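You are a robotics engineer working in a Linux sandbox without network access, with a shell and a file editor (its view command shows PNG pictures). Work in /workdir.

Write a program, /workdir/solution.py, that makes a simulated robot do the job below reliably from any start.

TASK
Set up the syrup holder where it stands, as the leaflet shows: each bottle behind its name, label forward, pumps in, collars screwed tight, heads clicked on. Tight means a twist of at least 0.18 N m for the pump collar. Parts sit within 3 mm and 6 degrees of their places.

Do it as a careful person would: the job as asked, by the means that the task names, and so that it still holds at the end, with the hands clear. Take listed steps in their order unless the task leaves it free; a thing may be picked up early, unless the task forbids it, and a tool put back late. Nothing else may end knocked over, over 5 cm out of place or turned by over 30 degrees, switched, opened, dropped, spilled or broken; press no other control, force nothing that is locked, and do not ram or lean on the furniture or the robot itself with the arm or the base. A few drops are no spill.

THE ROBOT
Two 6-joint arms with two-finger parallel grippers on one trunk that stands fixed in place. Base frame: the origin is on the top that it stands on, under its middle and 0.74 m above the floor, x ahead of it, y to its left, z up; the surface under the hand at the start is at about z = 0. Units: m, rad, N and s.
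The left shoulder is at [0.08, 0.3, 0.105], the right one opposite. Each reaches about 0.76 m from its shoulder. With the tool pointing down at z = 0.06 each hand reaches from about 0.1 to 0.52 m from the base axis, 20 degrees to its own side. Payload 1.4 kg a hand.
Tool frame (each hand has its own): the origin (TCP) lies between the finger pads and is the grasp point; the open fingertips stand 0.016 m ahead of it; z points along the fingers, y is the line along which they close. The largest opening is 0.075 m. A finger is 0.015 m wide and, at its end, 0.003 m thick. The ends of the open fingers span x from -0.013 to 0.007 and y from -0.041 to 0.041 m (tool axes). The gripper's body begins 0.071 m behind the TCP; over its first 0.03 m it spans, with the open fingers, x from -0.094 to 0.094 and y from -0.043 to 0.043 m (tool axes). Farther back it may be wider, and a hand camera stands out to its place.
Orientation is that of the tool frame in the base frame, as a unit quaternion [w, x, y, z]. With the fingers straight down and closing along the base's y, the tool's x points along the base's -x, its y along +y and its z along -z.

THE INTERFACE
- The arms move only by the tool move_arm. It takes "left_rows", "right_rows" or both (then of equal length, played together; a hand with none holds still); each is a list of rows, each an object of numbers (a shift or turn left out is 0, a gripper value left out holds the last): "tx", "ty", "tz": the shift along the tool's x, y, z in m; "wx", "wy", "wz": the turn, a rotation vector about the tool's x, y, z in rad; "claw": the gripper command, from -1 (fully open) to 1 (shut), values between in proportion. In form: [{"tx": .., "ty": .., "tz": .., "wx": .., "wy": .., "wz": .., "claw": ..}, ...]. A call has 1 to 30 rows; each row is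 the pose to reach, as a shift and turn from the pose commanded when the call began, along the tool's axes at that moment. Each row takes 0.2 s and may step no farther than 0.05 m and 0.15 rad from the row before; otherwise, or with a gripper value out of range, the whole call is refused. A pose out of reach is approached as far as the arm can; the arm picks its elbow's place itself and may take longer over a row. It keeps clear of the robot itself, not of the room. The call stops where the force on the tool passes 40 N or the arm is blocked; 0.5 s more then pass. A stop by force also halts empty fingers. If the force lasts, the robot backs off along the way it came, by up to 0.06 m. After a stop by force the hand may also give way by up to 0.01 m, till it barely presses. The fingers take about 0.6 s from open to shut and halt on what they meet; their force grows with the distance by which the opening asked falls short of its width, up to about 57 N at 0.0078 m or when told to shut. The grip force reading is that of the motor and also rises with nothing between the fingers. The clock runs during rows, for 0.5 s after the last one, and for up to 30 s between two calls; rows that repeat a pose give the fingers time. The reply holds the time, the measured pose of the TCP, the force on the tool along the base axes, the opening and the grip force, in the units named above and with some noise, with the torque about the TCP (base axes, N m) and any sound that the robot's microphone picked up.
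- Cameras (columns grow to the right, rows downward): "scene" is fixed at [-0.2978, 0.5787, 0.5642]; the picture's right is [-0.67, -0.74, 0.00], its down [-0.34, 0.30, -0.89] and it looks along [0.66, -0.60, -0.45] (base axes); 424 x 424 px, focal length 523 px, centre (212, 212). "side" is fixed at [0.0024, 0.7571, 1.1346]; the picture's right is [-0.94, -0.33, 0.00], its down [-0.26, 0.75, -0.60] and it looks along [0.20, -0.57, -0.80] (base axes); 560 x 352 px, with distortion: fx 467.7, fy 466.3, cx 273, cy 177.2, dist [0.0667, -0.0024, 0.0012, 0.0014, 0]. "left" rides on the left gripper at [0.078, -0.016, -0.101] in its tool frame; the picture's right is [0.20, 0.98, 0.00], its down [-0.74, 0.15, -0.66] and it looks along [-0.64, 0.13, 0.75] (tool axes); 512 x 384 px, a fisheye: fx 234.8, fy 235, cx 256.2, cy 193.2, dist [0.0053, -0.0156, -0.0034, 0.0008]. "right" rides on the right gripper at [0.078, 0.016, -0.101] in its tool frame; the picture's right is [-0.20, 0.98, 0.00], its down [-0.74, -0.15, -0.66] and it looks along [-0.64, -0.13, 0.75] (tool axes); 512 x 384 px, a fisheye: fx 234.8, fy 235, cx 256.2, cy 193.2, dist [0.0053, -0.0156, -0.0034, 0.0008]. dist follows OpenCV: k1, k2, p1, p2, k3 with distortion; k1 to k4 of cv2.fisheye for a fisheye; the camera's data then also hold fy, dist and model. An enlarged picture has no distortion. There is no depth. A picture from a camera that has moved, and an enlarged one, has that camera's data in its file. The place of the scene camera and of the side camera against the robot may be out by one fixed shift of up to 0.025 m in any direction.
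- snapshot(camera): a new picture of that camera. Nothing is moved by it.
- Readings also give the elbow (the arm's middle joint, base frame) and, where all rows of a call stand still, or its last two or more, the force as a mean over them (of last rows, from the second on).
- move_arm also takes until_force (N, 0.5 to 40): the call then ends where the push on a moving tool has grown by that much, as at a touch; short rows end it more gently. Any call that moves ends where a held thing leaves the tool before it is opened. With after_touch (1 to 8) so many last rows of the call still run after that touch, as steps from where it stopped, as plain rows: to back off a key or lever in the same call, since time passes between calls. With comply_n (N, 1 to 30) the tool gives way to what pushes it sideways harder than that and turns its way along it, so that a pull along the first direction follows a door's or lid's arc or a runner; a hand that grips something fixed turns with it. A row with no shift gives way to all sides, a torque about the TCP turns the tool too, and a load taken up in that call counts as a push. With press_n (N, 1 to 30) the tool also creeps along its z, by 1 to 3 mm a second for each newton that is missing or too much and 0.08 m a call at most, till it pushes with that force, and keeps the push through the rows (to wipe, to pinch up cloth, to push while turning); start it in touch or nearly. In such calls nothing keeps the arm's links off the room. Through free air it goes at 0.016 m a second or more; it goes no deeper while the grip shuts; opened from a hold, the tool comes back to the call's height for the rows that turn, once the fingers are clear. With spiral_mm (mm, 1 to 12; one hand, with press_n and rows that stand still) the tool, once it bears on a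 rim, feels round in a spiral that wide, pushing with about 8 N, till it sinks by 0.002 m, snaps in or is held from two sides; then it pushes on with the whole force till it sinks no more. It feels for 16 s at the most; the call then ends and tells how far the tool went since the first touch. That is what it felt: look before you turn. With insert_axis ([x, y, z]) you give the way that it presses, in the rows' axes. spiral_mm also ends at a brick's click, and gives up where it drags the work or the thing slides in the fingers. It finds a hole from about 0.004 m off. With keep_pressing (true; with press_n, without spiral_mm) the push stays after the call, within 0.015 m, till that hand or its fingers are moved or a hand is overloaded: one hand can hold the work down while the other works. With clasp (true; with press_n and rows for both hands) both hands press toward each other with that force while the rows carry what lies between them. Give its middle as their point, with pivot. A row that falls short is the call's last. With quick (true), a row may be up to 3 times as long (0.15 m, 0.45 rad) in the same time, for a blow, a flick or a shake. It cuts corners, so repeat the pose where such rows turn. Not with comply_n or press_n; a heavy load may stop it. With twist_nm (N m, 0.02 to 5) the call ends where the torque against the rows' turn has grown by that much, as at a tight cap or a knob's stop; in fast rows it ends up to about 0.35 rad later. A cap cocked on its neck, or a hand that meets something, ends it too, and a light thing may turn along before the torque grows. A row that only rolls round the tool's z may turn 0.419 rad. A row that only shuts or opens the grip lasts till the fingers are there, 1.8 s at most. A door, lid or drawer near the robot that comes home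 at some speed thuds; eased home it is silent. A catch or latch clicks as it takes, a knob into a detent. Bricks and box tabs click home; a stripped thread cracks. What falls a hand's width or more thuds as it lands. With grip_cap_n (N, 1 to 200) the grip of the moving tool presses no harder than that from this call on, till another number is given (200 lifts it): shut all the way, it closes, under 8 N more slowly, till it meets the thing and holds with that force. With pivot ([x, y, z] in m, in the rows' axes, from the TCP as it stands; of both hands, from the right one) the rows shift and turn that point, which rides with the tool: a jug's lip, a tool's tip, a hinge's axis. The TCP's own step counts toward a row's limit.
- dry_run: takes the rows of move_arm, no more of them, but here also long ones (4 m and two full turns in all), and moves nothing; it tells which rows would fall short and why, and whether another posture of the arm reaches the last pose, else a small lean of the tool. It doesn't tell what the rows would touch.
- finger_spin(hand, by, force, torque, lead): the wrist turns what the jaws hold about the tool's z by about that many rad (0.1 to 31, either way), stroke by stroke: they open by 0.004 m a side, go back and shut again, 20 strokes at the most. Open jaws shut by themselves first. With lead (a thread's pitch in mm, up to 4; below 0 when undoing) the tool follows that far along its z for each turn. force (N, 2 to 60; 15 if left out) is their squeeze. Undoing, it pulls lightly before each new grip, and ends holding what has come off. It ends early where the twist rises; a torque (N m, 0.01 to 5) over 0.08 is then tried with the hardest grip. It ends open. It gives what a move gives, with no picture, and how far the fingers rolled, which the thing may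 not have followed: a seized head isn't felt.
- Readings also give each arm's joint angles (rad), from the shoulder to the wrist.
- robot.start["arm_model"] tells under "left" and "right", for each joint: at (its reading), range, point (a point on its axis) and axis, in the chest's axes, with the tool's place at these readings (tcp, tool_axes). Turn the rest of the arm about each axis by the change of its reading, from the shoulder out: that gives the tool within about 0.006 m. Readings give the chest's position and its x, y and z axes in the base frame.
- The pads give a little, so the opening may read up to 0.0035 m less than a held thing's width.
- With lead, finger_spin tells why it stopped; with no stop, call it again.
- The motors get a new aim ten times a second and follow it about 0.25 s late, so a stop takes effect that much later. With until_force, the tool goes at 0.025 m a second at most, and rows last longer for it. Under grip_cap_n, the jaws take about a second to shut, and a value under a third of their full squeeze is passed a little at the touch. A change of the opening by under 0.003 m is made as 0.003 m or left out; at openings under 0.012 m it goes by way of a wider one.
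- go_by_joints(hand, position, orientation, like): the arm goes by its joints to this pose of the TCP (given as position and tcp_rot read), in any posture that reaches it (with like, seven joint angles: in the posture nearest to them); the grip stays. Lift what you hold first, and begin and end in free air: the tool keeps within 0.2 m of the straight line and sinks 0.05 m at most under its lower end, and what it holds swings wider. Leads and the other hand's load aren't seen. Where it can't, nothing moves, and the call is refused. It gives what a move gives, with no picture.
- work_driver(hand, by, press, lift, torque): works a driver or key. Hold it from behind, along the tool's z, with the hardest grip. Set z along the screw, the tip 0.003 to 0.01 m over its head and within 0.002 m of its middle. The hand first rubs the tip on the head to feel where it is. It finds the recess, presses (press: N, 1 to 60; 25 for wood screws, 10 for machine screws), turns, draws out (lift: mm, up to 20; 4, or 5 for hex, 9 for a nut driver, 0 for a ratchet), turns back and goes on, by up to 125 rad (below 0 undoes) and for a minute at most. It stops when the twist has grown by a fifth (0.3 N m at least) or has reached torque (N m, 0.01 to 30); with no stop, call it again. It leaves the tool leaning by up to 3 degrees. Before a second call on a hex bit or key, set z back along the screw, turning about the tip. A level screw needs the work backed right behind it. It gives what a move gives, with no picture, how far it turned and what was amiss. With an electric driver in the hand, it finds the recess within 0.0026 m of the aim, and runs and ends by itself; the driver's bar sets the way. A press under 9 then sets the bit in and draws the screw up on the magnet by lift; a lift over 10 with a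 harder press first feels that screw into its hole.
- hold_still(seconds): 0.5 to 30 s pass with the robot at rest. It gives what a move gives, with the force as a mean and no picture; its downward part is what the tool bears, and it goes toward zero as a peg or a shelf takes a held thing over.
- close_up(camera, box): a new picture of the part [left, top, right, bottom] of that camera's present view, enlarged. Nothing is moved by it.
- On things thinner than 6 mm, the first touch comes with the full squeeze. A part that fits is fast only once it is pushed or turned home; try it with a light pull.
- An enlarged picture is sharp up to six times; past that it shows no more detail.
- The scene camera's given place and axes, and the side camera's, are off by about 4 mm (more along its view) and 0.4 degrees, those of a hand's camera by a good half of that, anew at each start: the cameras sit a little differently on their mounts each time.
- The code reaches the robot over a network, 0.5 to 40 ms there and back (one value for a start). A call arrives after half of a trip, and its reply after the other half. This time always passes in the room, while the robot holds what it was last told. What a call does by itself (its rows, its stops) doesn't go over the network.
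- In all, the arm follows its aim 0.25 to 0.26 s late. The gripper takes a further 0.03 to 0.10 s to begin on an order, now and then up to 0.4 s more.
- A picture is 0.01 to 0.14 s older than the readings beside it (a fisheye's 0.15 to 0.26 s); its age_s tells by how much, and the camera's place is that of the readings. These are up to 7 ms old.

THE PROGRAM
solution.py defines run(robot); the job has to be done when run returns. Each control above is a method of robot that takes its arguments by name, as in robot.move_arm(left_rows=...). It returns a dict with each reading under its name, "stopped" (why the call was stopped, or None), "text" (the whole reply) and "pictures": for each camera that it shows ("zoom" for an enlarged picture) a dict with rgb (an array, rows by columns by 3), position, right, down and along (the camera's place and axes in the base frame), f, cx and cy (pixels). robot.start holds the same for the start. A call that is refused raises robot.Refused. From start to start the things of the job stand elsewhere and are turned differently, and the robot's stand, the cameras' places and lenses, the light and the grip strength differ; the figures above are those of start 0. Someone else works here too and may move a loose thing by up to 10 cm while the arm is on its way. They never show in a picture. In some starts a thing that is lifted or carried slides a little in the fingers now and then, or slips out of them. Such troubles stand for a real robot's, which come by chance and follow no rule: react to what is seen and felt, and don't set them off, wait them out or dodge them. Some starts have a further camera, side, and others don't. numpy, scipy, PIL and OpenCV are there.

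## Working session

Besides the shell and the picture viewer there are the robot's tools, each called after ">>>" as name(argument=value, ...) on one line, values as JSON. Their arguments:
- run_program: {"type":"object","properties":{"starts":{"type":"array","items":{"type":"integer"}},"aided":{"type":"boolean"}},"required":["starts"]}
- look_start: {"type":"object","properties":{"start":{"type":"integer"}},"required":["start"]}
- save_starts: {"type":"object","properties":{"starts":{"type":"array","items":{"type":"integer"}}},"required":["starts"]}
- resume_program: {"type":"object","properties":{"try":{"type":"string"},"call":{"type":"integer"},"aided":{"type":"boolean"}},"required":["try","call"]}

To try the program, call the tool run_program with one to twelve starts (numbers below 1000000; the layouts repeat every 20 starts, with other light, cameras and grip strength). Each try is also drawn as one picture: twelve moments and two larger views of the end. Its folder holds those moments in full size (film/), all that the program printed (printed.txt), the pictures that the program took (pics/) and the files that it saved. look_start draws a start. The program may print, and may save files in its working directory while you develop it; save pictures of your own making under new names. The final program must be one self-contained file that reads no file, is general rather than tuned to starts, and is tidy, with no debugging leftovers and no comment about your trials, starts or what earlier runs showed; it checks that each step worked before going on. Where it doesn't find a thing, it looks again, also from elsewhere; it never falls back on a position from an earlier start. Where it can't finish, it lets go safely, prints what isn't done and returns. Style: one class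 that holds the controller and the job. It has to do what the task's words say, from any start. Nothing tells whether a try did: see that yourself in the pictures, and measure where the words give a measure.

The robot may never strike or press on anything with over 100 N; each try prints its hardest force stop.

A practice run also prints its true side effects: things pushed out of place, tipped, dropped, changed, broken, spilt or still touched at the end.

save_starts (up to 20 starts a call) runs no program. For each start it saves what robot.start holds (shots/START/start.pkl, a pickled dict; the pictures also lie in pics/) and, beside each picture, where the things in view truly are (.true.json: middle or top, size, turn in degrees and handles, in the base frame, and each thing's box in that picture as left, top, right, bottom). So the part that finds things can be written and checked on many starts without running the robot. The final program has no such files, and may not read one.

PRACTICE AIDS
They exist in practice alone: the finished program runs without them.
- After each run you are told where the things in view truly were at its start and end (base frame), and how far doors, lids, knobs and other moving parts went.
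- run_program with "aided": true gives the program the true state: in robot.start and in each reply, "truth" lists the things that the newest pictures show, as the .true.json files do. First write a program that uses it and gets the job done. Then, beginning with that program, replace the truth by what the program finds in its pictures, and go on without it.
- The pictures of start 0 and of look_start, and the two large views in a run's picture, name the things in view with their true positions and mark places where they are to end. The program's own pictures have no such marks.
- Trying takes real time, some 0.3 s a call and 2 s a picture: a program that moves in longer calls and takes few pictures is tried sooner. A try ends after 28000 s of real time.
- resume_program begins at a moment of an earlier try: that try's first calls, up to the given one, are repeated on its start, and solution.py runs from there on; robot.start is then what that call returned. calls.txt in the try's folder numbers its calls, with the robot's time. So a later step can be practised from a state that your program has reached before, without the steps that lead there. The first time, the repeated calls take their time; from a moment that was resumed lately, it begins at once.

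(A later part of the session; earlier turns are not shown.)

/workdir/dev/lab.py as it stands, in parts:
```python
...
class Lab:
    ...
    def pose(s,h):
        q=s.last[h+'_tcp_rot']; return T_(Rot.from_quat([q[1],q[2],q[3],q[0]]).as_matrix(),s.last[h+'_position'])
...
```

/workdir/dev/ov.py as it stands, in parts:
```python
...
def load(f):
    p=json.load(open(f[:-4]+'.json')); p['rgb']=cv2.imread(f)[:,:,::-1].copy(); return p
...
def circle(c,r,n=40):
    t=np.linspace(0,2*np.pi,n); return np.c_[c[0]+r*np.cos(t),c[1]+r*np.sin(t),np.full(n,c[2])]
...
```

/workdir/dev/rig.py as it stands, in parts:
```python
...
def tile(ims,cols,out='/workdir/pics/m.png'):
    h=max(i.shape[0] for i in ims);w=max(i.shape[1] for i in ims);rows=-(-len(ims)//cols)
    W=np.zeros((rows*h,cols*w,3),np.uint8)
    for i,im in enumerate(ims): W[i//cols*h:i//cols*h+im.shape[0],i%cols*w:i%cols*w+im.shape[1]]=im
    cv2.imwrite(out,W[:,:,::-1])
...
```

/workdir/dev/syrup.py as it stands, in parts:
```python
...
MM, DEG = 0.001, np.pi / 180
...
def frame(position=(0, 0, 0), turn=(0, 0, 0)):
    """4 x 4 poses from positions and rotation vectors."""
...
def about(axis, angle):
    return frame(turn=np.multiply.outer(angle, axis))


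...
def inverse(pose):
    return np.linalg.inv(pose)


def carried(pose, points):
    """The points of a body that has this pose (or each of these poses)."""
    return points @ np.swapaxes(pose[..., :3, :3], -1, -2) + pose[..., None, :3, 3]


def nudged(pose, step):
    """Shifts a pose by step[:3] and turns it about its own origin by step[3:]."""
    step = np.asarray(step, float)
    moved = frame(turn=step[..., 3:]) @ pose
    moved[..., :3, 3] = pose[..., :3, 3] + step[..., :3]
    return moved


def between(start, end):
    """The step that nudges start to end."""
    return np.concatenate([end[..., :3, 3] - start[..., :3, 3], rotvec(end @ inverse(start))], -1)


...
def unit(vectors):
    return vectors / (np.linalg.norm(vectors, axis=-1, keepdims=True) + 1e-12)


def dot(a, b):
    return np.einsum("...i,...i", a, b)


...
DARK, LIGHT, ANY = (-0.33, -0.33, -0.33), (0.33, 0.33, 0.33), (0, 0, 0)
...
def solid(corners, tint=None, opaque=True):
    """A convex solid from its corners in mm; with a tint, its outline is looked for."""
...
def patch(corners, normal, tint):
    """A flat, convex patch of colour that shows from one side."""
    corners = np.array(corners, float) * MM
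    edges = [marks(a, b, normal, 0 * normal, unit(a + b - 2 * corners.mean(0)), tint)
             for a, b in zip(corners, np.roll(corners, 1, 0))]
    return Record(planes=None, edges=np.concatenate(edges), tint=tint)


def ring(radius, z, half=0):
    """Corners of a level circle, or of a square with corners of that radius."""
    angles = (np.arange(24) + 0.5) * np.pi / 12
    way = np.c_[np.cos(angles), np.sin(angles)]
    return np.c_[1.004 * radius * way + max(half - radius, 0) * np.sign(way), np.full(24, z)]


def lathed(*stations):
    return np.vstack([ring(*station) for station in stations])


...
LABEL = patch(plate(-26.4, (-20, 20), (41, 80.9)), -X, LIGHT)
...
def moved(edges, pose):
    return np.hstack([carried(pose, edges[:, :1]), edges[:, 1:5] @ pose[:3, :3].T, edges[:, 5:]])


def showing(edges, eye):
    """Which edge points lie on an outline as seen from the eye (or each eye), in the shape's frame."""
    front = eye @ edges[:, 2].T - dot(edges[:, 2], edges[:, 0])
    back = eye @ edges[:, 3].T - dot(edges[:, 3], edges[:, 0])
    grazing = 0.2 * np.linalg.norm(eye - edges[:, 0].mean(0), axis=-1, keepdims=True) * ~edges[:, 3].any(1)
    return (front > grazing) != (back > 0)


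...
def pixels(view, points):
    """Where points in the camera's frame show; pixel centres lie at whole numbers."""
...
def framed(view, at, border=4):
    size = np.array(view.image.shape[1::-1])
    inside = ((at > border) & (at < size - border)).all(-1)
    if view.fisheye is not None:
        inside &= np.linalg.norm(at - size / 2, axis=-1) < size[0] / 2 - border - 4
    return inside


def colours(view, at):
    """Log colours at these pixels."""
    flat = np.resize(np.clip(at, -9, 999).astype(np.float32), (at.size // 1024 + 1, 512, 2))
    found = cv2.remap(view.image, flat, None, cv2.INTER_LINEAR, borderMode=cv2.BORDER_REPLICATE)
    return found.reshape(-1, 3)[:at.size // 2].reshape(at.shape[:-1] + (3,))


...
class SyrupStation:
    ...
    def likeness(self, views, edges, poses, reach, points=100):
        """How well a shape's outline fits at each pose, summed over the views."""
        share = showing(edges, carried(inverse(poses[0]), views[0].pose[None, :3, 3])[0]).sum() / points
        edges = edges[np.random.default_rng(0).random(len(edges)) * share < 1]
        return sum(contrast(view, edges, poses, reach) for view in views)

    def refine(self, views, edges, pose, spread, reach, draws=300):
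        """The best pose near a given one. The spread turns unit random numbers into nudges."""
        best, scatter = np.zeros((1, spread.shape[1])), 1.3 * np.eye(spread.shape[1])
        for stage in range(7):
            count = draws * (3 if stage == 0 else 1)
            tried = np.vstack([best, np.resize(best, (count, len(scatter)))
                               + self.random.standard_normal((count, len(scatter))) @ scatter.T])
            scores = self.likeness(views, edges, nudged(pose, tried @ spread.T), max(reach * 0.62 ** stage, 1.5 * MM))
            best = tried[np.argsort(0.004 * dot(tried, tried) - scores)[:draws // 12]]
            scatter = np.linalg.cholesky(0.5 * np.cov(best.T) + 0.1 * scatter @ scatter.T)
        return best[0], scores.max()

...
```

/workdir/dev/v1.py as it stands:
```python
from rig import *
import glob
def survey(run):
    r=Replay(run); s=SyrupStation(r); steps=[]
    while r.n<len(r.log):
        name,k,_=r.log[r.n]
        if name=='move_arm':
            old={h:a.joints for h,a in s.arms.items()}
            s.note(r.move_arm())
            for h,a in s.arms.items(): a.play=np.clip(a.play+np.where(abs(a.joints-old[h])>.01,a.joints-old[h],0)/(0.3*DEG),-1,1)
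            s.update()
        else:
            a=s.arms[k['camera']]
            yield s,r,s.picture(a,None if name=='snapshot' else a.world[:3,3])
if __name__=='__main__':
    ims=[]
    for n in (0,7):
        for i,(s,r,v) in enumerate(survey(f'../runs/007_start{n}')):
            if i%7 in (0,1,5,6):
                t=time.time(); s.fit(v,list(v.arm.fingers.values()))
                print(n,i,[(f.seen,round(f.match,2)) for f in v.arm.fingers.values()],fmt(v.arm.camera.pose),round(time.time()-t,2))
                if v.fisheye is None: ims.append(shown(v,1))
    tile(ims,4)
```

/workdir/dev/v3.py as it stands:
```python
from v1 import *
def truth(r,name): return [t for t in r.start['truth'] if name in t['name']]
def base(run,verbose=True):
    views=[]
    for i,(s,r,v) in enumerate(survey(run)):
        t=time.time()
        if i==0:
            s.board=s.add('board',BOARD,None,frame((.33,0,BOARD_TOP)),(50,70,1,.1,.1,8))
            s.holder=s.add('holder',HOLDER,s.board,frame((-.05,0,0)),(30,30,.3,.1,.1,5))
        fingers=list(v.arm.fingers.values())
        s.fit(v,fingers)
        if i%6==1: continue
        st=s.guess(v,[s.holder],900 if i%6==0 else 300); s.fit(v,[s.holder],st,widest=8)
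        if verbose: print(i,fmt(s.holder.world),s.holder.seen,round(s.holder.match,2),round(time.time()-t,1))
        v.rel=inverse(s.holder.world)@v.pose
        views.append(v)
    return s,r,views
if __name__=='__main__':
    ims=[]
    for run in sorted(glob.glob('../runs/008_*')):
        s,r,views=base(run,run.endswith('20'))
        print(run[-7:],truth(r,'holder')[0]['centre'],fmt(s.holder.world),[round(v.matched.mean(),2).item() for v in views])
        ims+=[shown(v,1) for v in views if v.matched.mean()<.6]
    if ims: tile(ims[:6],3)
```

```bash
cd /workdir/dev; cat > v4.py <<'E'
from v3 import *
def true_things(truth_list):
    out=[]
    for t in truth_list:
        n=t['name']
        if 'centre' not in t or 'yaw' not in t: continue
        c=np.array(t['centre']); yaw=(t['yaw']+90)*DEG
        if 'bottle' in n: out.append((n.split()[0],BOTTLES[n.split()[0]],frame(c-.065*Z,yaw*Z)))
        elif 'collar' in n: out.append(('collar',COLLAR,frame(c-.009*Z)))
        elif 'pump head' in n: out.append(('head',HEAD,frame(c-.011*Z,yaw*Z)@frame((.0155,0,0))))
        elif n=='syrup pump': out.append(('pump',PUMP,frame(c+.04*Z)))
        elif 'holder' in n: out.append(('holder',HOLDER,frame(c-.017*Z,yaw*Z)))
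        elif 'drying board' in n: out.append(('board',BOARD,frame((c[0],c[1],.008),yaw*Z)))
    return out
if __name__=='__main__':
    data=[]
    for run in sorted(glob.glob('../runs/008_*')):
        s,r,views=base(run,False)
        data.append((run,views,r.start['truth']))
        for v in views: v.arm=None
    pickle.dump(data,open('views8.pkl','wb'))
E
python3 v4.py; cat > v5.py <<'E'
from v4 import *
data=pickle.load(open('views8.pkl','rb'))
acc={}
for run,views,tr in data:
    T=true_things(tr); H=[p for n,f,p in T if n=='holder'][0]
    for v in views:
        if v.fisheye is None: continue
        v.pose=H@v.rel
        for n,f,p in T:
            e=f.solids[0].edges if n in FLAVOURS else f.edges
            if n not in FLAVOURS and n not in('board','collar'): continue
            if n=='collar': e=f.solids[0].edges
            e=moved(e,p); e=e[showing(e,v.pose[:3,3])]; e=moved(e,inverse(v.pose))
            ac=unit(np.cross(e[:,1],e[:,0])); ac*=.005*np.sign(dot(ac,e[:,4]))[:,None]
            a,b=pixels(v,e[:,0]-ac),pixels(v,e[:,0]+ac); ok=framed(v,a)&framed(v,b); ok[ok]=~v.covered[tuple(b[ok].astype(int).T[::-1])]
            if ok.any(): acc.setdefault(n,[]).append(np.hstack([colours(v,a[ok]),colours(v,b[ok])]))
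for n,a in acc.items():
    a=np.vstack(a); d=a[:,:3]-a[:,3:]
    print(n,len(a),'inner chroma',np.median(a[:,:3]-a[:,:3].mean(1,keepdims=True),0),'diff mean',d.mean(0),'sd',d.std(0),'lda',unit(np.linalg.solve(d.T@d/len(d)+1e-3*np.eye(3),d.mean(0))))
E
python3 v5.py
```

```text
vanilla 5029 inner chroma [ 0.1156  0.0346 -0.1479] diff mean [-0.0067 -0.0128 -0.0721] sd [0.227  0.2302 0.2668] lda [-0.1449  0.779  -0.6101]
caramel 5363 inner chroma [ 0.0704 -0.0031 -0.0686] diff mean [-0.1139 -0.1358 -0.1165] sd [0.2489 0.2635 0.2874] lda [ 0.3164 -0.8633  0.3932]
mint 4945 inner chroma [ 0.0105  0.0658 -0.0737] diff mean [-0.2395 -0.1024 -0.0919] sd [0.2319 0.1992 0.2353] lda [-0.7221  0.674  -0.1558]
collar 9914 inner chroma [ 0.3096  0.1124 -0.4212] diff mean [-0.0526 -0.1716 -0.541 ] sd [0.3615 0.3522 0.3782] lda [ 0.1898  0.4489 -0.8732]
board 6452 inner chroma [ 0.0372  0.0129 -0.0518] diff mean [-0.0607  0.0439  0.1616] sd [0.2064 0.2215 0.28  ] lda [-0.8523  0.3568  0.3824]
```

```bash
cd /workdir/dev; cat > v6.py <<'E'
from v4 import *
data=pickle.load(open('views8.pkl','rb'))
class S(SyrupStation):
    def __init__(s): s.random=np.random.default_rng(0)
s=S()
def retint(e,t): e=e.copy(); e[:,5]=t; return e
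body=BOTTLES['mint'].solids[0].edges
forms={'vanilla':retint(body,(-1.2,4,-2.8)),'caramel':retint(body,(2.4,-4.5,1.6)),'mint':retint(body,(-2.4,2.6,-.2)),'collar':COLLAR.edges,'head':np.concatenate([p.edges for p in HEAD.solids[:2]])}
xs,ys=np.meshgrid(np.arange(.1,.55,.01),np.arange(-.36,.42,.01),indexing='ij')
ims=[]
for run,views,tr in data[:8]:
    T=true_things(tr); H=[p for n,f,p in T if n=='holder'][0]
    views=[v for v in views if v.fisheye is not None]
    for v in views: v.pose=H@v.rel
    line=run[-7:]
    for n,e in forms.items():
        t=time.time()
        P=frame(np.c_[xs.ravel(),ys.ravel(),xs.ravel()*0+.008])
        sc=s.likeness(views,e,P,.008 if n in FLAVOURS else .006,30)
        tp=np.array([p[:2,3] for m,f,p in T if m==n])
        d=np.linalg.norm(P[:,None,:2,3]-tp,axis=2)
        line+=' | %s %s vs %.1f'%(n,np.round([sc[d[:,k]<.012].max() for k in range(len(tp))],1),sc[d.min(1)>.035].max())
        if run[-2:] in('20','29'): ims.append(cv2.resize(np.dstack([np.clip(128+sc.reshape(xs.shape)*40,0,255).astype(np.uint8)]*3),None,fx=4,fy=4,interpolation=0))
    print(line,round(time.time()-t,1))
tile(ims,5)
E
python3 v6.py
```

```text
start20 | vanilla [2.4] vs 2.3 | caramel [2.5] vs 1.6 | mint [2.9] vs 1.1 | collar [2.  3.4 3.7] vs 1.0 | head [4.5 4.7 5.2] vs 3.8 0.7
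start21 | vanilla [2.2] vs 2.2 | caramel [2.2] vs 2.0 | mint [3.2] vs 1.6 | collar [2.1 3.8 4. ] vs 1.3 | head [4.5 4.  5.1] vs 3.5 0.8
start24 | vanilla [2.1] vs 2.0 | caramel [2.1] vs 1.6 | mint [2.9] vs 1.6 | collar [3.2 4.7 3.8] vs 1.1 | head [3.7 3.2 5.1] vs 3.4 0.9
start27 | vanilla [1.9] vs 2.0 | caramel [1.8] vs 1.7 | mint [3.4] vs 1.4 | collar [2.9 4.4 3.9] vs 1.3 | head [4.  3.6 4.8] vs 3.6 0.9
start28 | vanilla [1.5] vs 2.3 | caramel [2.8] vs 1.7 | mint [3.5] vs 1.2 | collar [3.  5.1 4.8] vs 1.5 | head [4.  4.4 5.2] vs 3.6 1.0
start29 | vanilla [2.3] vs 1.8 | caramel [1.8] vs 1.9 | mint [3.2] vs 1.1 | collar [1.6 3.4 3.5] vs 1.1 | head [2.8 3.6 4.9] vs 3.7 1.0
start34 | vanilla [2.2] vs 2.1 | caramel [2.6] vs 1.7 | mint [3.3] vs 1.2 | collar [3.4 5.4 4.5] vs 1.3 | head [3.6 3.6 5.2] vs 3.4 0.9
start37 | vanilla [2.5] vs 2.1 | caramel [2.] vs 2.0 | mint [3.4] vs 1.4 | collar [3.4 5.  4.7] vs 1.5 | head [3.8 3.6 5.1] vs 3.6 0.9
```

View /workdir/pics/m.png

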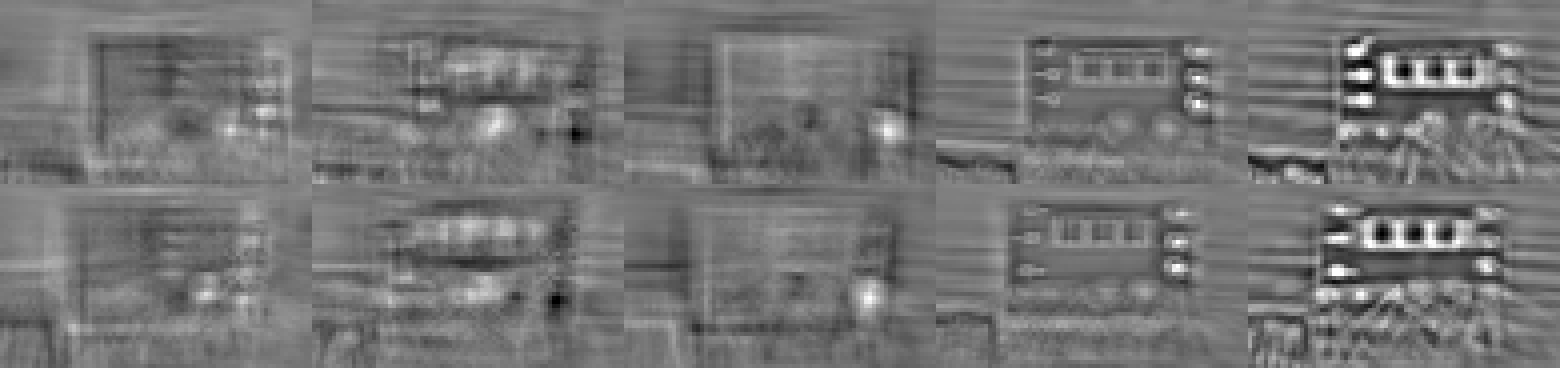

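```bash
cd /workdir/dev; cat > v7.py <<'E'
from v4 import *
data=pickle.load(open('views8.pkl','rb'))
class S(SyrupStation):
    def __init__(s): s.random=np.random.default_rng(0)
s=S()
def retint(e,t): e=e.copy(); e[:,5]=t; return e
body=BOTTLES['mint'].solids[0].edges
top=patch(ring(5, 95.5, 25), Z, LIGHT).edges
tints={'vanilla':(-1.2,4,-2.8),'caramel':(2.4,-4.5,1.6),'mint':(-2.4,2.6,-.2)}
xs,ys=np.meshgrid(np.arange(.1,.55,.01),np.arange(-.36,.42,.01),indexing='ij')
# inner colour statistics relative to the board
st={}
for run,views,tr in data:
    T=true_things(tr); H=[p for n,f,p in T if n=='holder'][0]; B=[p for n,f,p in T if n=='board'][0]
    for v in views:
        if v.fisheye is None: continue
        v.pose=H@v.rel
        def col(pts):
            a=pixels(v,carried(inverse(v.pose),pts)); ok=framed(v,a); ok[ok]=~v.covered[tuple(a[ok].astype(int).T[::-1])]
            c=colours(v,a[ok]) if ok.any() else np.zeros((0,3)); return np.c_[c[:,0]-c[:,1],c[:,2]-c[:,1],c[:,1]]
        g=np.median(col(carried(B,np.array([(x,y,0) for x in np.linspace(-.14,.14,15) for y in np.linspace(-.22,.22,21)]))),0)
        st.setdefault('grey',[]).append(g[None])
        st.setdefault('wood',[]).append(col(carried(B,np.array([(x,y,-.008) for x in np.linspace(-.14,.14,5) for y in (-.26,.26)])))-g)
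        for n,f,p in T:
            if n in tints:
                for z,nm in((.02,'low'),(.06,'mid'),(.095,'top')): st.setdefault(n+nm,[]).append(col(carried(p,np.array([(x,y,z) for x in(-.012,0,.012) for y in(-.012,0,.012)])))-g)
for n,a in st.items():
    a=np.vstack(a); print('%-12s'%n,np.percentile(a,[20,50,80],axis=0).T.round(2).tolist())
E
python3 v7.py
```

```text
grey         [[0.0, 0.02, 0.03], [-0.07, -0.05, -0.02], [4.49, 4.57, 4.63]]
wood         [[0.1, 0.19, 0.21], [-0.26, -0.24, -0.12], [-0.01, 0.11, 0.21]]
vanillalow   [[0.07, 0.1, 0.11], [-0.28, -0.22, -0.11], [-0.24, -0.09, 0.02]]
vanillamid   [[0.06, 0.1, 0.13], [-0.31, -0.24, -0.12], [-0.2, -0.01, 0.14]]
vanillatop   [[0.06, 0.07, 0.08], [-0.21, -0.18, -0.15], [0.35, 0.39, 0.45]]
caramellow   [[0.08, 0.12, 0.15], [-0.07, -0.05, -0.03], [-0.49, -0.4, -0.32]]
caramelmid   [[0.07, 0.13, 0.16], [-0.07, -0.04, -0.03], [-0.43, -0.36, -0.27]]
carameltop   [[0.05, 0.07, 0.09], [-0.02, -0.01, 0.01], [0.06, 0.15, 0.24]]
mintlow      [[-0.15, -0.09, 0.02], [-0.19, -0.15, -0.1], [-0.3, -0.19, -0.02]]
mintmid      [[-0.22, -0.13, -0.01], [-0.25, -0.18, -0.13], [-0.27, -0.16, 0.03]]
minttop      [[-0.16, -0.14, -0.12], [-0.11, -0.09, -0.07], [0.21, 0.28, 0.33]]
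```

```bash
cd /workdir/dev; cat > v6.py <<'E'
from v4 import *
data=pickle.load(open('views8.pkl','rb'))
class S(SyrupStation):
    def __init__(s): s.random=np.random.default_rng(0)
s=S()
def retint(e,t): e=e.copy(); e[:,5]=t; return e
body=retint(BOTTLES['mint'].solids[0].edges,LIGHT)
hues={'vanilla':(.09,-.21),'caramel':(.11,-.035),'mint':(-.14,-.15)}
xs,ys=np.meshgrid(np.arange(.1,.55,.01),np.arange(-.36,.42,.01),indexing='ij')
ims=[];pics=[]
for run,views,tr in data[:8]:
    T=true_things(tr); H=[p for n,f,p in T if n=='holder'][0]; B=[p for n,f,p in T if n=='board'][0]
    views=[v for v in views if v.fisheye is not None]
    for v in views:
        v.pose=H@v.rel
        a=pixels(v,carried(inverse(v.pose)@B,np.array([(x,y,0) for x in np.linspace(-.14,.14,15) for y in np.linspace(-.22,.22,21)]))); c=colours(v,a[framed(v,a)]); g=np.median(c[:,::2]-c[:,1:2],0)
        v.hue=cv2.GaussianBlur(v.image[...,::2]-v.image[...,1:2]-g,(0,0),1)
    line=run[-7:]
    for n,h in hues.items():
        t=time.time()
        vs=[Record(**{**vars(v),'image':np.dstack([np.exp(-(((v.hue-h)/(.05,.08))**2).sum(-1)).astype(np.float32)]*3)}) for v in views]
        if run[-2:]=='29': pics+=[(vs[k].image*255).astype(np.uint8) for k in (0,6)]
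        P=frame(np.c_[xs.ravel(),ys.ravel(),xs.ravel()*0+.008])
        sc=s.likeness(vs,body,P,.008,30)
        tp=np.array([p[:2,3] for m,f,p in T if m==n])
        d=np.linalg.norm(P[:,None,:2,3]-tp,axis=2)
        best,q=s.refine(vs,body,P[sc.argmax()],np.diag([.006,.006,0,0,0,.5])[:,[0,1,5]],.006,100)
        E=nudged(P[sc.argmax()],np.diag([.006,.006,0,0,0,.5])[:,[0,1,5]]@best); e=between([p for m,f,p in T if m==n][0],E)
        line+=' | %s %s vs %.1f  err %.1f %.1f %.0f q%.1f'%(n,np.round([sc[d[:,k]<.012].max() for k in range(len(tp))],1),sc[d.min(1)>.035].max(),e[0]/MM,e[1]/MM,(e[5]/DEG+45)%90-45,q)
    print(line,round(time.time()-t,1))
tile(pics[::2]+pics[1::2],3)
E
python3 v6.py
```

```text
start20 | vanilla [3.4] vs 0.9  err 7.0 -0.9 -4 q1.5 | caramel [3.] vs 1.4  err 5.2 -1.9 0 q1.1 | mint [1.5] vs 0.4  err 3.0 -0.9 -4 q0.5 1.6
start21 | vanilla [2.7] vs 1.9  err 7.8 -0.3 1 q1.4 | caramel [1.9] vs 0.7  err 7.1 -7.4 -5 q1.0 | mint [2.] vs 0.7  err 8.8 7.1 3 q1.0 1.6
start24 | vanilla [2.7] vs 1.1  err 7.0 -2.3 2 q1.4 | caramel [2.3] vs 1.1  err 6.2 -4.0 1 q1.1 | mint [2.1] vs 0.7  err 4.8 -2.2 -0 q1.0 1.5
start27 | vanilla [2.4] vs 0.8  err 9.4 -1.8 -0 q1.2 | caramel [1.8] vs 1.1  err 10.8 -5.2 4 q0.7 | mint [2.5] vs 1.0  err 0.3 4.3 6 q0.8 1.8
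start28 | vanilla [2.3] vs 0.7  err 8.0 1.4 12 q1.2 | caramel [3.4] vs 1.2  err 4.4 4.6 11 q1.5 | mint [2.8] vs 0.8  err 0.4 3.2 7 q0.9 1.6
start29 | vanilla [2.9] vs 1.1  err 7.0 -1.8 -4 q1.8 | caramel [2.1] vs 1.3  err 8.4 -11.9 3 q1.2 | mint [1.9] vs 0.4  err -0.5 4.2 7 q0.8 1.5
start34 | vanilla [2.8] vs 0.9  err 9.3 -2.5 1 q1.4 | caramel [2.6] vs 1.3  err 6.3 -6.6 -2 q1.1 | mint [2.3] vs 0.4  err 1.3 0.3 -0 q0.6 1.5
start37 | vanilla [3.2] vs 0.9  err 10.7 -1.4 -2 q1.6 | caramel [2.6] vs 1.2  err 7.5 -8.4 -13 q0.8 | mint [2.5] vs 0.7  err 1.6 -2.8 -15 q0.9 1.6
```

View /workdir/pics/m.png

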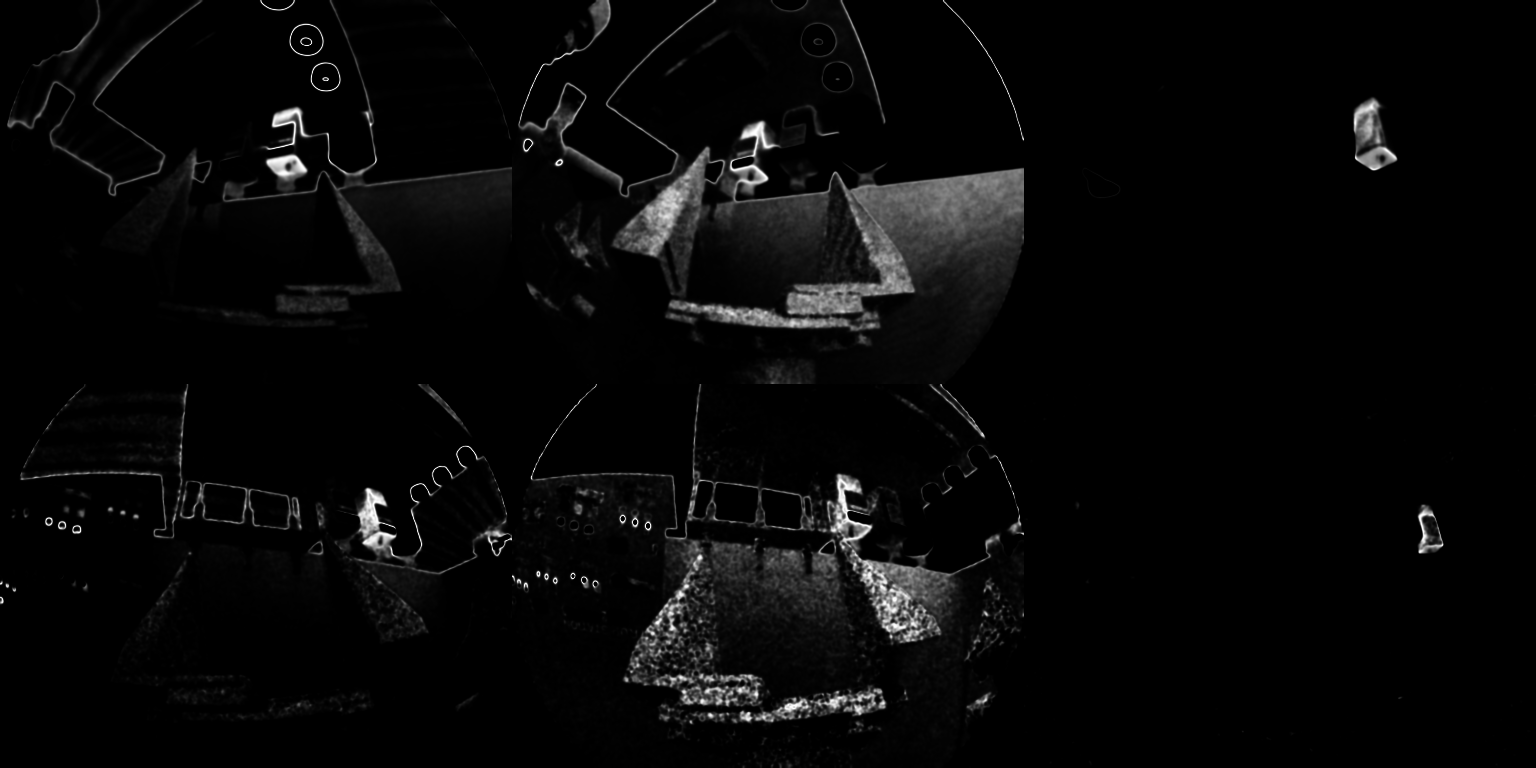

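```bash
cd /workdir/dev; cat > v6b.py <<'E'
exec(open('v6.py').read().split('ims=[]')[0])
top=patch(ring(5, 95.5, 25), Z, LIGHT).edges
variants={'any':np.concatenate([retint(body,ANY),top]),'any26':np.concatenate([solid(lathed((6,0,26),(6,96,26)),ANY).edges,top]),'dark':np.concatenate([retint(body,DARK),top])}
res={}
for run,views,tr in data[:8]:
    T=true_things(tr); H=[p for n,f,p in T if n=='holder'][0]
    views=[v for v in views if v.fisheye is not None]
    for v in views: v.pose=H@v.rel
    for n,f,p in T:
        if n not in hues: continue
        for k,e in variants.items():
            P=nudged(p,(.008,-.004,0,0,0,s.random.uniform(-.7,.7))); sp=np.diag([.006,.006,0,0,0,.45])[:,[0,1,5]]
            best,q=s.refine(views,e,P,sp,.005,120)
            d=between(p,nudged(P,sp@best)); res.setdefault(k,[]).append((d[0]/MM,d[1]/MM,(d[5]/DEG+45)%90-45,q))
for k,a in res.items(): print(k); print(np.array(a).T.round(1))
E
python3 v6b.py
```

```text
any
[[  2.5   5.5   3.    3.9   6.8   4.8   2.5   2.6   4.1   3.    6.1   4.    3.5   4.5   4.2   0.8   2.8   2.1  -0.3   4.5   4.   -0.    6.2   5.7]
 [  0.8  -2.    1.6  -0.7  -3.6   0.9  -0.9  -5.1   0.2  -1.   -8.2   1.6   0.8  -2.8   2.9   2.3  -4.8  -0.7   2.1  -1.1   4.3   0.2  -5.7   0.5]
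 [  0.3  -3.7   0.9  -1.1  -0.1  -2.4  -4.9 -13.   -0.1  -3.3  -7.7   1.7  -8.8  -8.8   4.2  -2.1  10.   -4.4  -8.8  -2.   20.2   6.3 -11.6  -2.5]
 [  0.9   1.3   0.7   1.    0.8   0.8   1.1   1.2   0.9   1.    1.    0.7   1.2   1.3   1.    1.    1.1   0.4   0.9   1.1   0.7   1.2   1.    0.8]]
any26
[[  1.2   6.2   4.4   3.9   8.1   5.9   2.4   3.1   5.9   2.9   7.    6.3   3.5   5.1   5.7  -0.    0.5   1.8   2.    5.4   1.    2.    4.8   3.7]
 [  0.8  -2.3   6.3  -1.2  -3.3   1.5  -0.8  -4.7  -0.8  -0.6  -8.6  -0.4   2.6  -4.    0.6   4.8  -3.1   2.9   2.5  -0.8  -2.5   1.6  -7.6   1.9]
 [ -1.8  -0.1 -19.7  -1.5   1.8  -5.7  -7.7 -13.9   3.2  -6.1  -6.4  -8.   -8.9  -4.3  -4.6  -1.2   4.7  -5.   14.6  -0.8   5.8  11.9 -11.1 -12.5]
 [  0.9   1.3   0.6   1.1   0.8   0.7   1.1   1.1   0.7   0.9   1.    0.6   1.2   1.3   0.8   1.1   1.2   0.4   0.9   1.1   0.8   1.2   1.    0.8]]
dark
[[ -0.4   4.9   4.5   2.7   6.9   4.8   3.6   2.3   4.1   2.6  11.1   3.7   3.1   4.9   4.4  -0.3   5.6  -4.5   1.7   4.4   4.3   2.1   6.2   4.7]
 [  6.1  -0.4   3.1   0.8  -3.    1.   -1.4  -6.6   0.    2.4  -7.5   2.9   1.1  -1.9   2.9  11.5  -4.1  -1.1   2.5  -4.1   4.3   2.6   0.4   4.5]
 [ 14.6  -2.4   6.3  -7.7   1.   -0.   -0.9  -5.6   0.1  11.6 -18.2   2.2  -9.   -3.3   7.   -0.8   3.1 -27.9  17.4   0.4  20.2  14.7   2.8  21.7]
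 [  0.4   0.8   0.4   0.4   0.5   0.6   0.5   0.6   0.5   0.4   0.4   0.6   0.6   0.8   0.7   0.5   0.5   0.2   0.4   0.8   0.5   0.6   0.8   0.6]]
```

```bash
cd /workdir/dev; cat > v8.py <<'E'
from v4 import *
data=pickle.load(open('views8.pkl','rb'))
ims=[]
run,views,tr=data[2]
T=true_things(tr); H=[p for n,f,p in T if n=='holder'][0]
for k in (0,1,2,3):
    v=views[k]; v.pose=H@v.rel; sc=2.6 if v.fisheye is not None else 1.5
    im=cv2.resize(rgb(v),None,fx=sc,fy=sc,interpolation=cv2.INTER_CUBIC)
    for n,f,p in T:
        e=moved(f.edges,p); e=e[showing(e,v.pose[:3,3])]
        for u in pixels(v,carried(inverse(v.pose),e[:,0])):
            if abs(u).max()<2000: cv2.circle(im,tuple(np.int32(((u+.5)*sc-.5)*8)),8,(255,0,0),-1,cv2.LINE_AA,3)
    ims.append(im[:560,300:1100] if v.fisheye is not None else im[208:768,:800])
tile(ims,2)
E
python3 v8.py
```

```text
(no output)
```

View /workdir/pics/m.png

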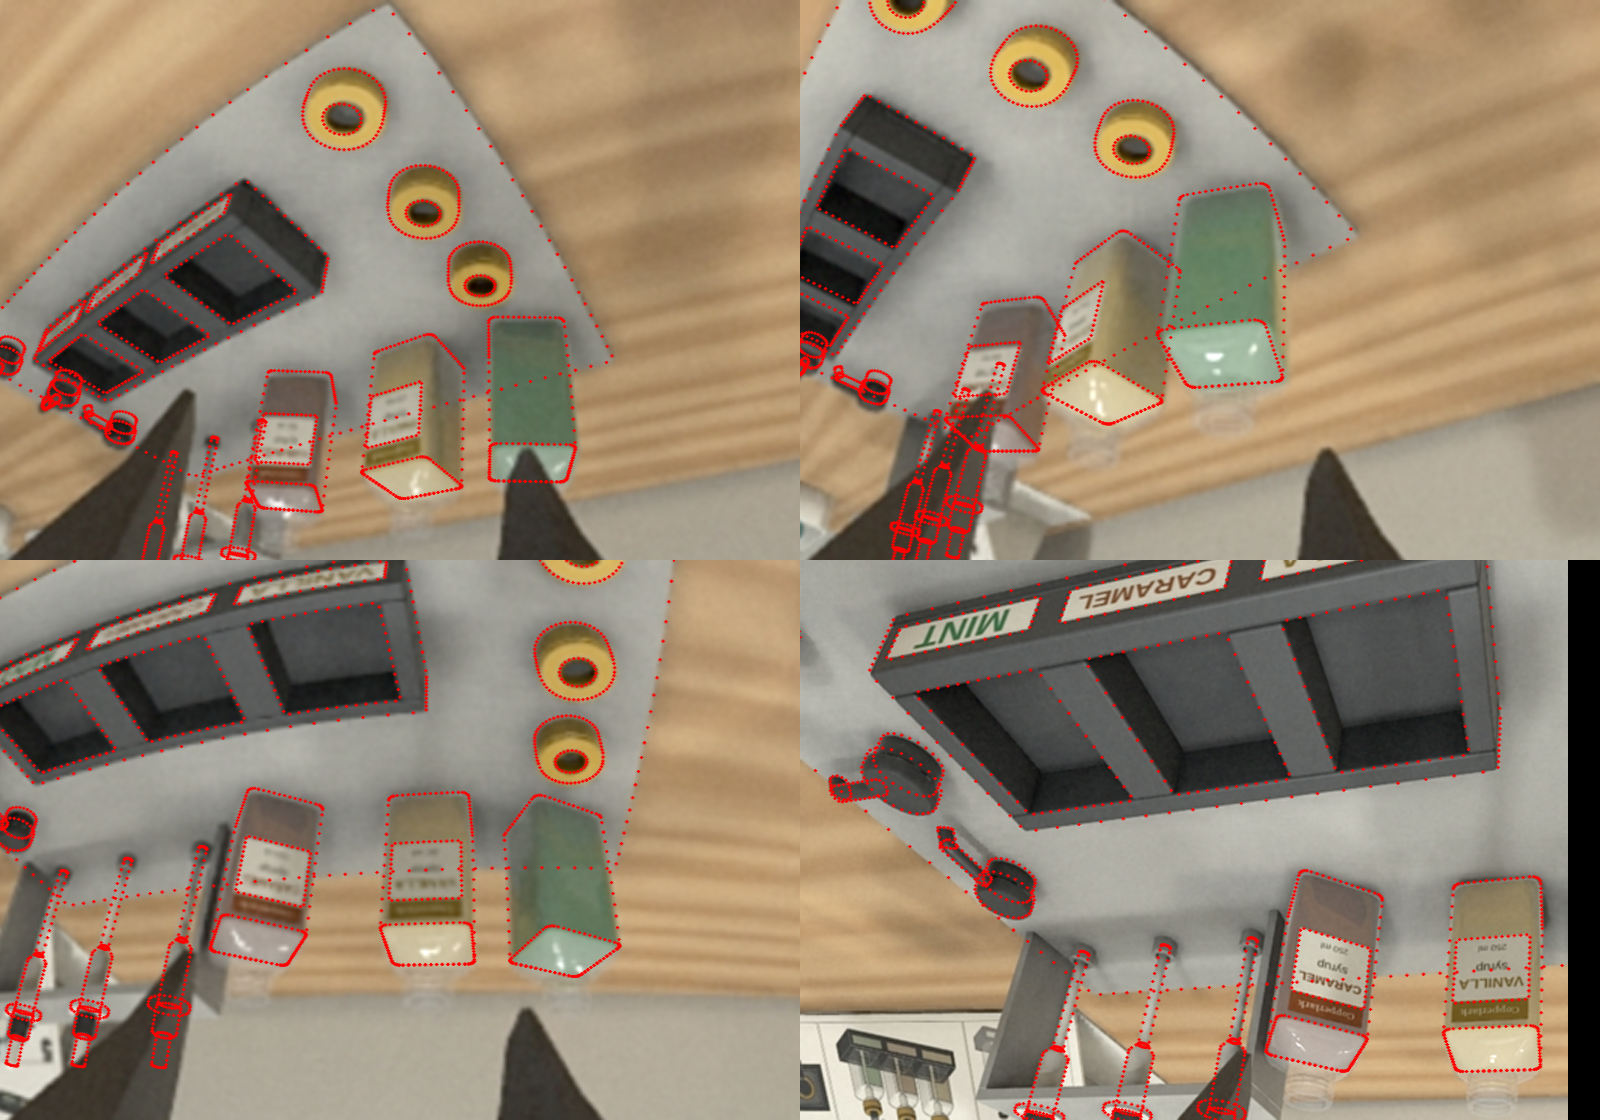

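```bash
cd /workdir/dev; cat > v6b.py <<'E'
exec(open('v6.py').read().split('ims=[]')[0])
top=patch(ring(5, 95.5, 25), Z, LIGHT).edges
near=top.copy(); n=unit(np.cross(near[:,1],Z)); n*=np.sign(dot(n,near[:,4]))[:,None]; near[:,2]=n; near[:,4]=n-Z
low=body[body[:,0,2]<.095]
lab=np.concatenate([moved(LABEL.edges,about(Z,k*np.pi/2)) for k in range(4)])
variants={'near+any':np.concatenate([retint(low,ANY),near]),'near+dark':np.concatenate([retint(low,DARK),near]),'top+dark':np.concatenate([retint(low,DARK),top]),'near+dark+lab':np.concatenate([retint(low,DARK),near,lab])}
res={}
for run,views,tr in data[:8]:
    T=true_things(tr); H=[p for n,f,p in T if n=='holder'][0]
    views=[v for v in views if v.fisheye is not None]
    for v in views: v.pose=H@v.rel
    for n,f,p in T:
        if n not in hues: continue
        for k,e in variants.items():
            P=nudged(p,(.008,-.004,0,0,0,s.random.uniform(-.7,.7))); sp=np.diag([.006,.006,0,0,0,.45])[:,[0,1,5]]
            best,q=s.refine(views,e,P,sp,.005,120)
            d=between(p,nudged(P,sp@best)); res.setdefault(k,[]).append((d[0]/MM,d[1]/MM,(d[5]/DEG+45)%90-45))
for k,a in res.items(): print(k); print(np.array(a).T.round(0).astype(int))
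E
sed -i 's/max(reach \* 0.62 \*\* stage, 1.5 \* MM)/max(reach * 0.62 ** stage, 2.5 * MM)/' syrup.py; python3 v6b.py
```

```text
near+any
[[  3   5   3   2   6   5   0   3   4  -1   3   4   3   4   4   0   4  -5  -1   4   4  -1   5   4]
 [  2  -2   2   0  -3   1   1  -5   1   1  -5   2   1  -3   2   7  -7   0   1  -1   4   1  -1   2]
 [  1  -4   1   1  -1  -1  -7 -11   3  -7   5   0  -1  -6   0   5  -5 -28  -3  -4  12   0   0   1]]
near+dark
[[ -1   5  -2   3   7   5   1   2   4   3   7   4   4   4   3  -2  -2  -5  -3   4   4   0   6   3]
 [  7   0   0   4  -2   1   2  -7   1   0  -3   4   1   2   4   7   8   0   6  -4   5   4  -1   4]
 [ 12   1  -4   8   5  -3 -11  -6   2  -4   5   0  -1   3  10  -1   3 -34   6  -5  11  11   0  12]]
top+dark
[[ -1   5   6   4   7   6   4   1   5   5   9   5   4   5   4   0   1  -5   3   4   4   1   6   4]
 [  7  -2   4  -1  -2   1  -2  -7   1  -1  -7   3   1   4   3   9   6  -1  -1  -3   5   3   0   5]
 [ 21  -2   6   0   3   1  -1  -3   6   0 -13   7  -3   7   6   1  10 -31  -5  -6  12  13   1  19]]
near+dark+lab
[[  4   5   2   2  11   6   2   1   4   3   3   3   1   4   3   1   2  -4   1   4   3   3   6   4]
 [  6  -2   0  -4   1  14   0  -6   0   0  -4   1   1  -4   1   7   2  -1  -1  -4   1  -1  -5   0]
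 [  8   0  -3  -7  15  26  -3  -6   3  -1  -4   0   1   0  -1   5   3 -35  -3  -4  -1  -1 -11   0]]
```

```bash
cd /workdir/dev; sed -i 's/run,views,tr=data\[2\]/run,views,tr=data[1]/; s/for k in (0,1,2,3)/for k in (0,1,4,5,6,7)/; s/tile(ims,2)/tile(ims,3)/; s/im\[:560,300:1100\]/im[100:560,450:1100] if k<5 else im[100:560,600:1250]/; s/ if v.fisheye is not None else im\[208:768,:800\]//' v8.py; python3 v8.py
```

```text
(no output)
```

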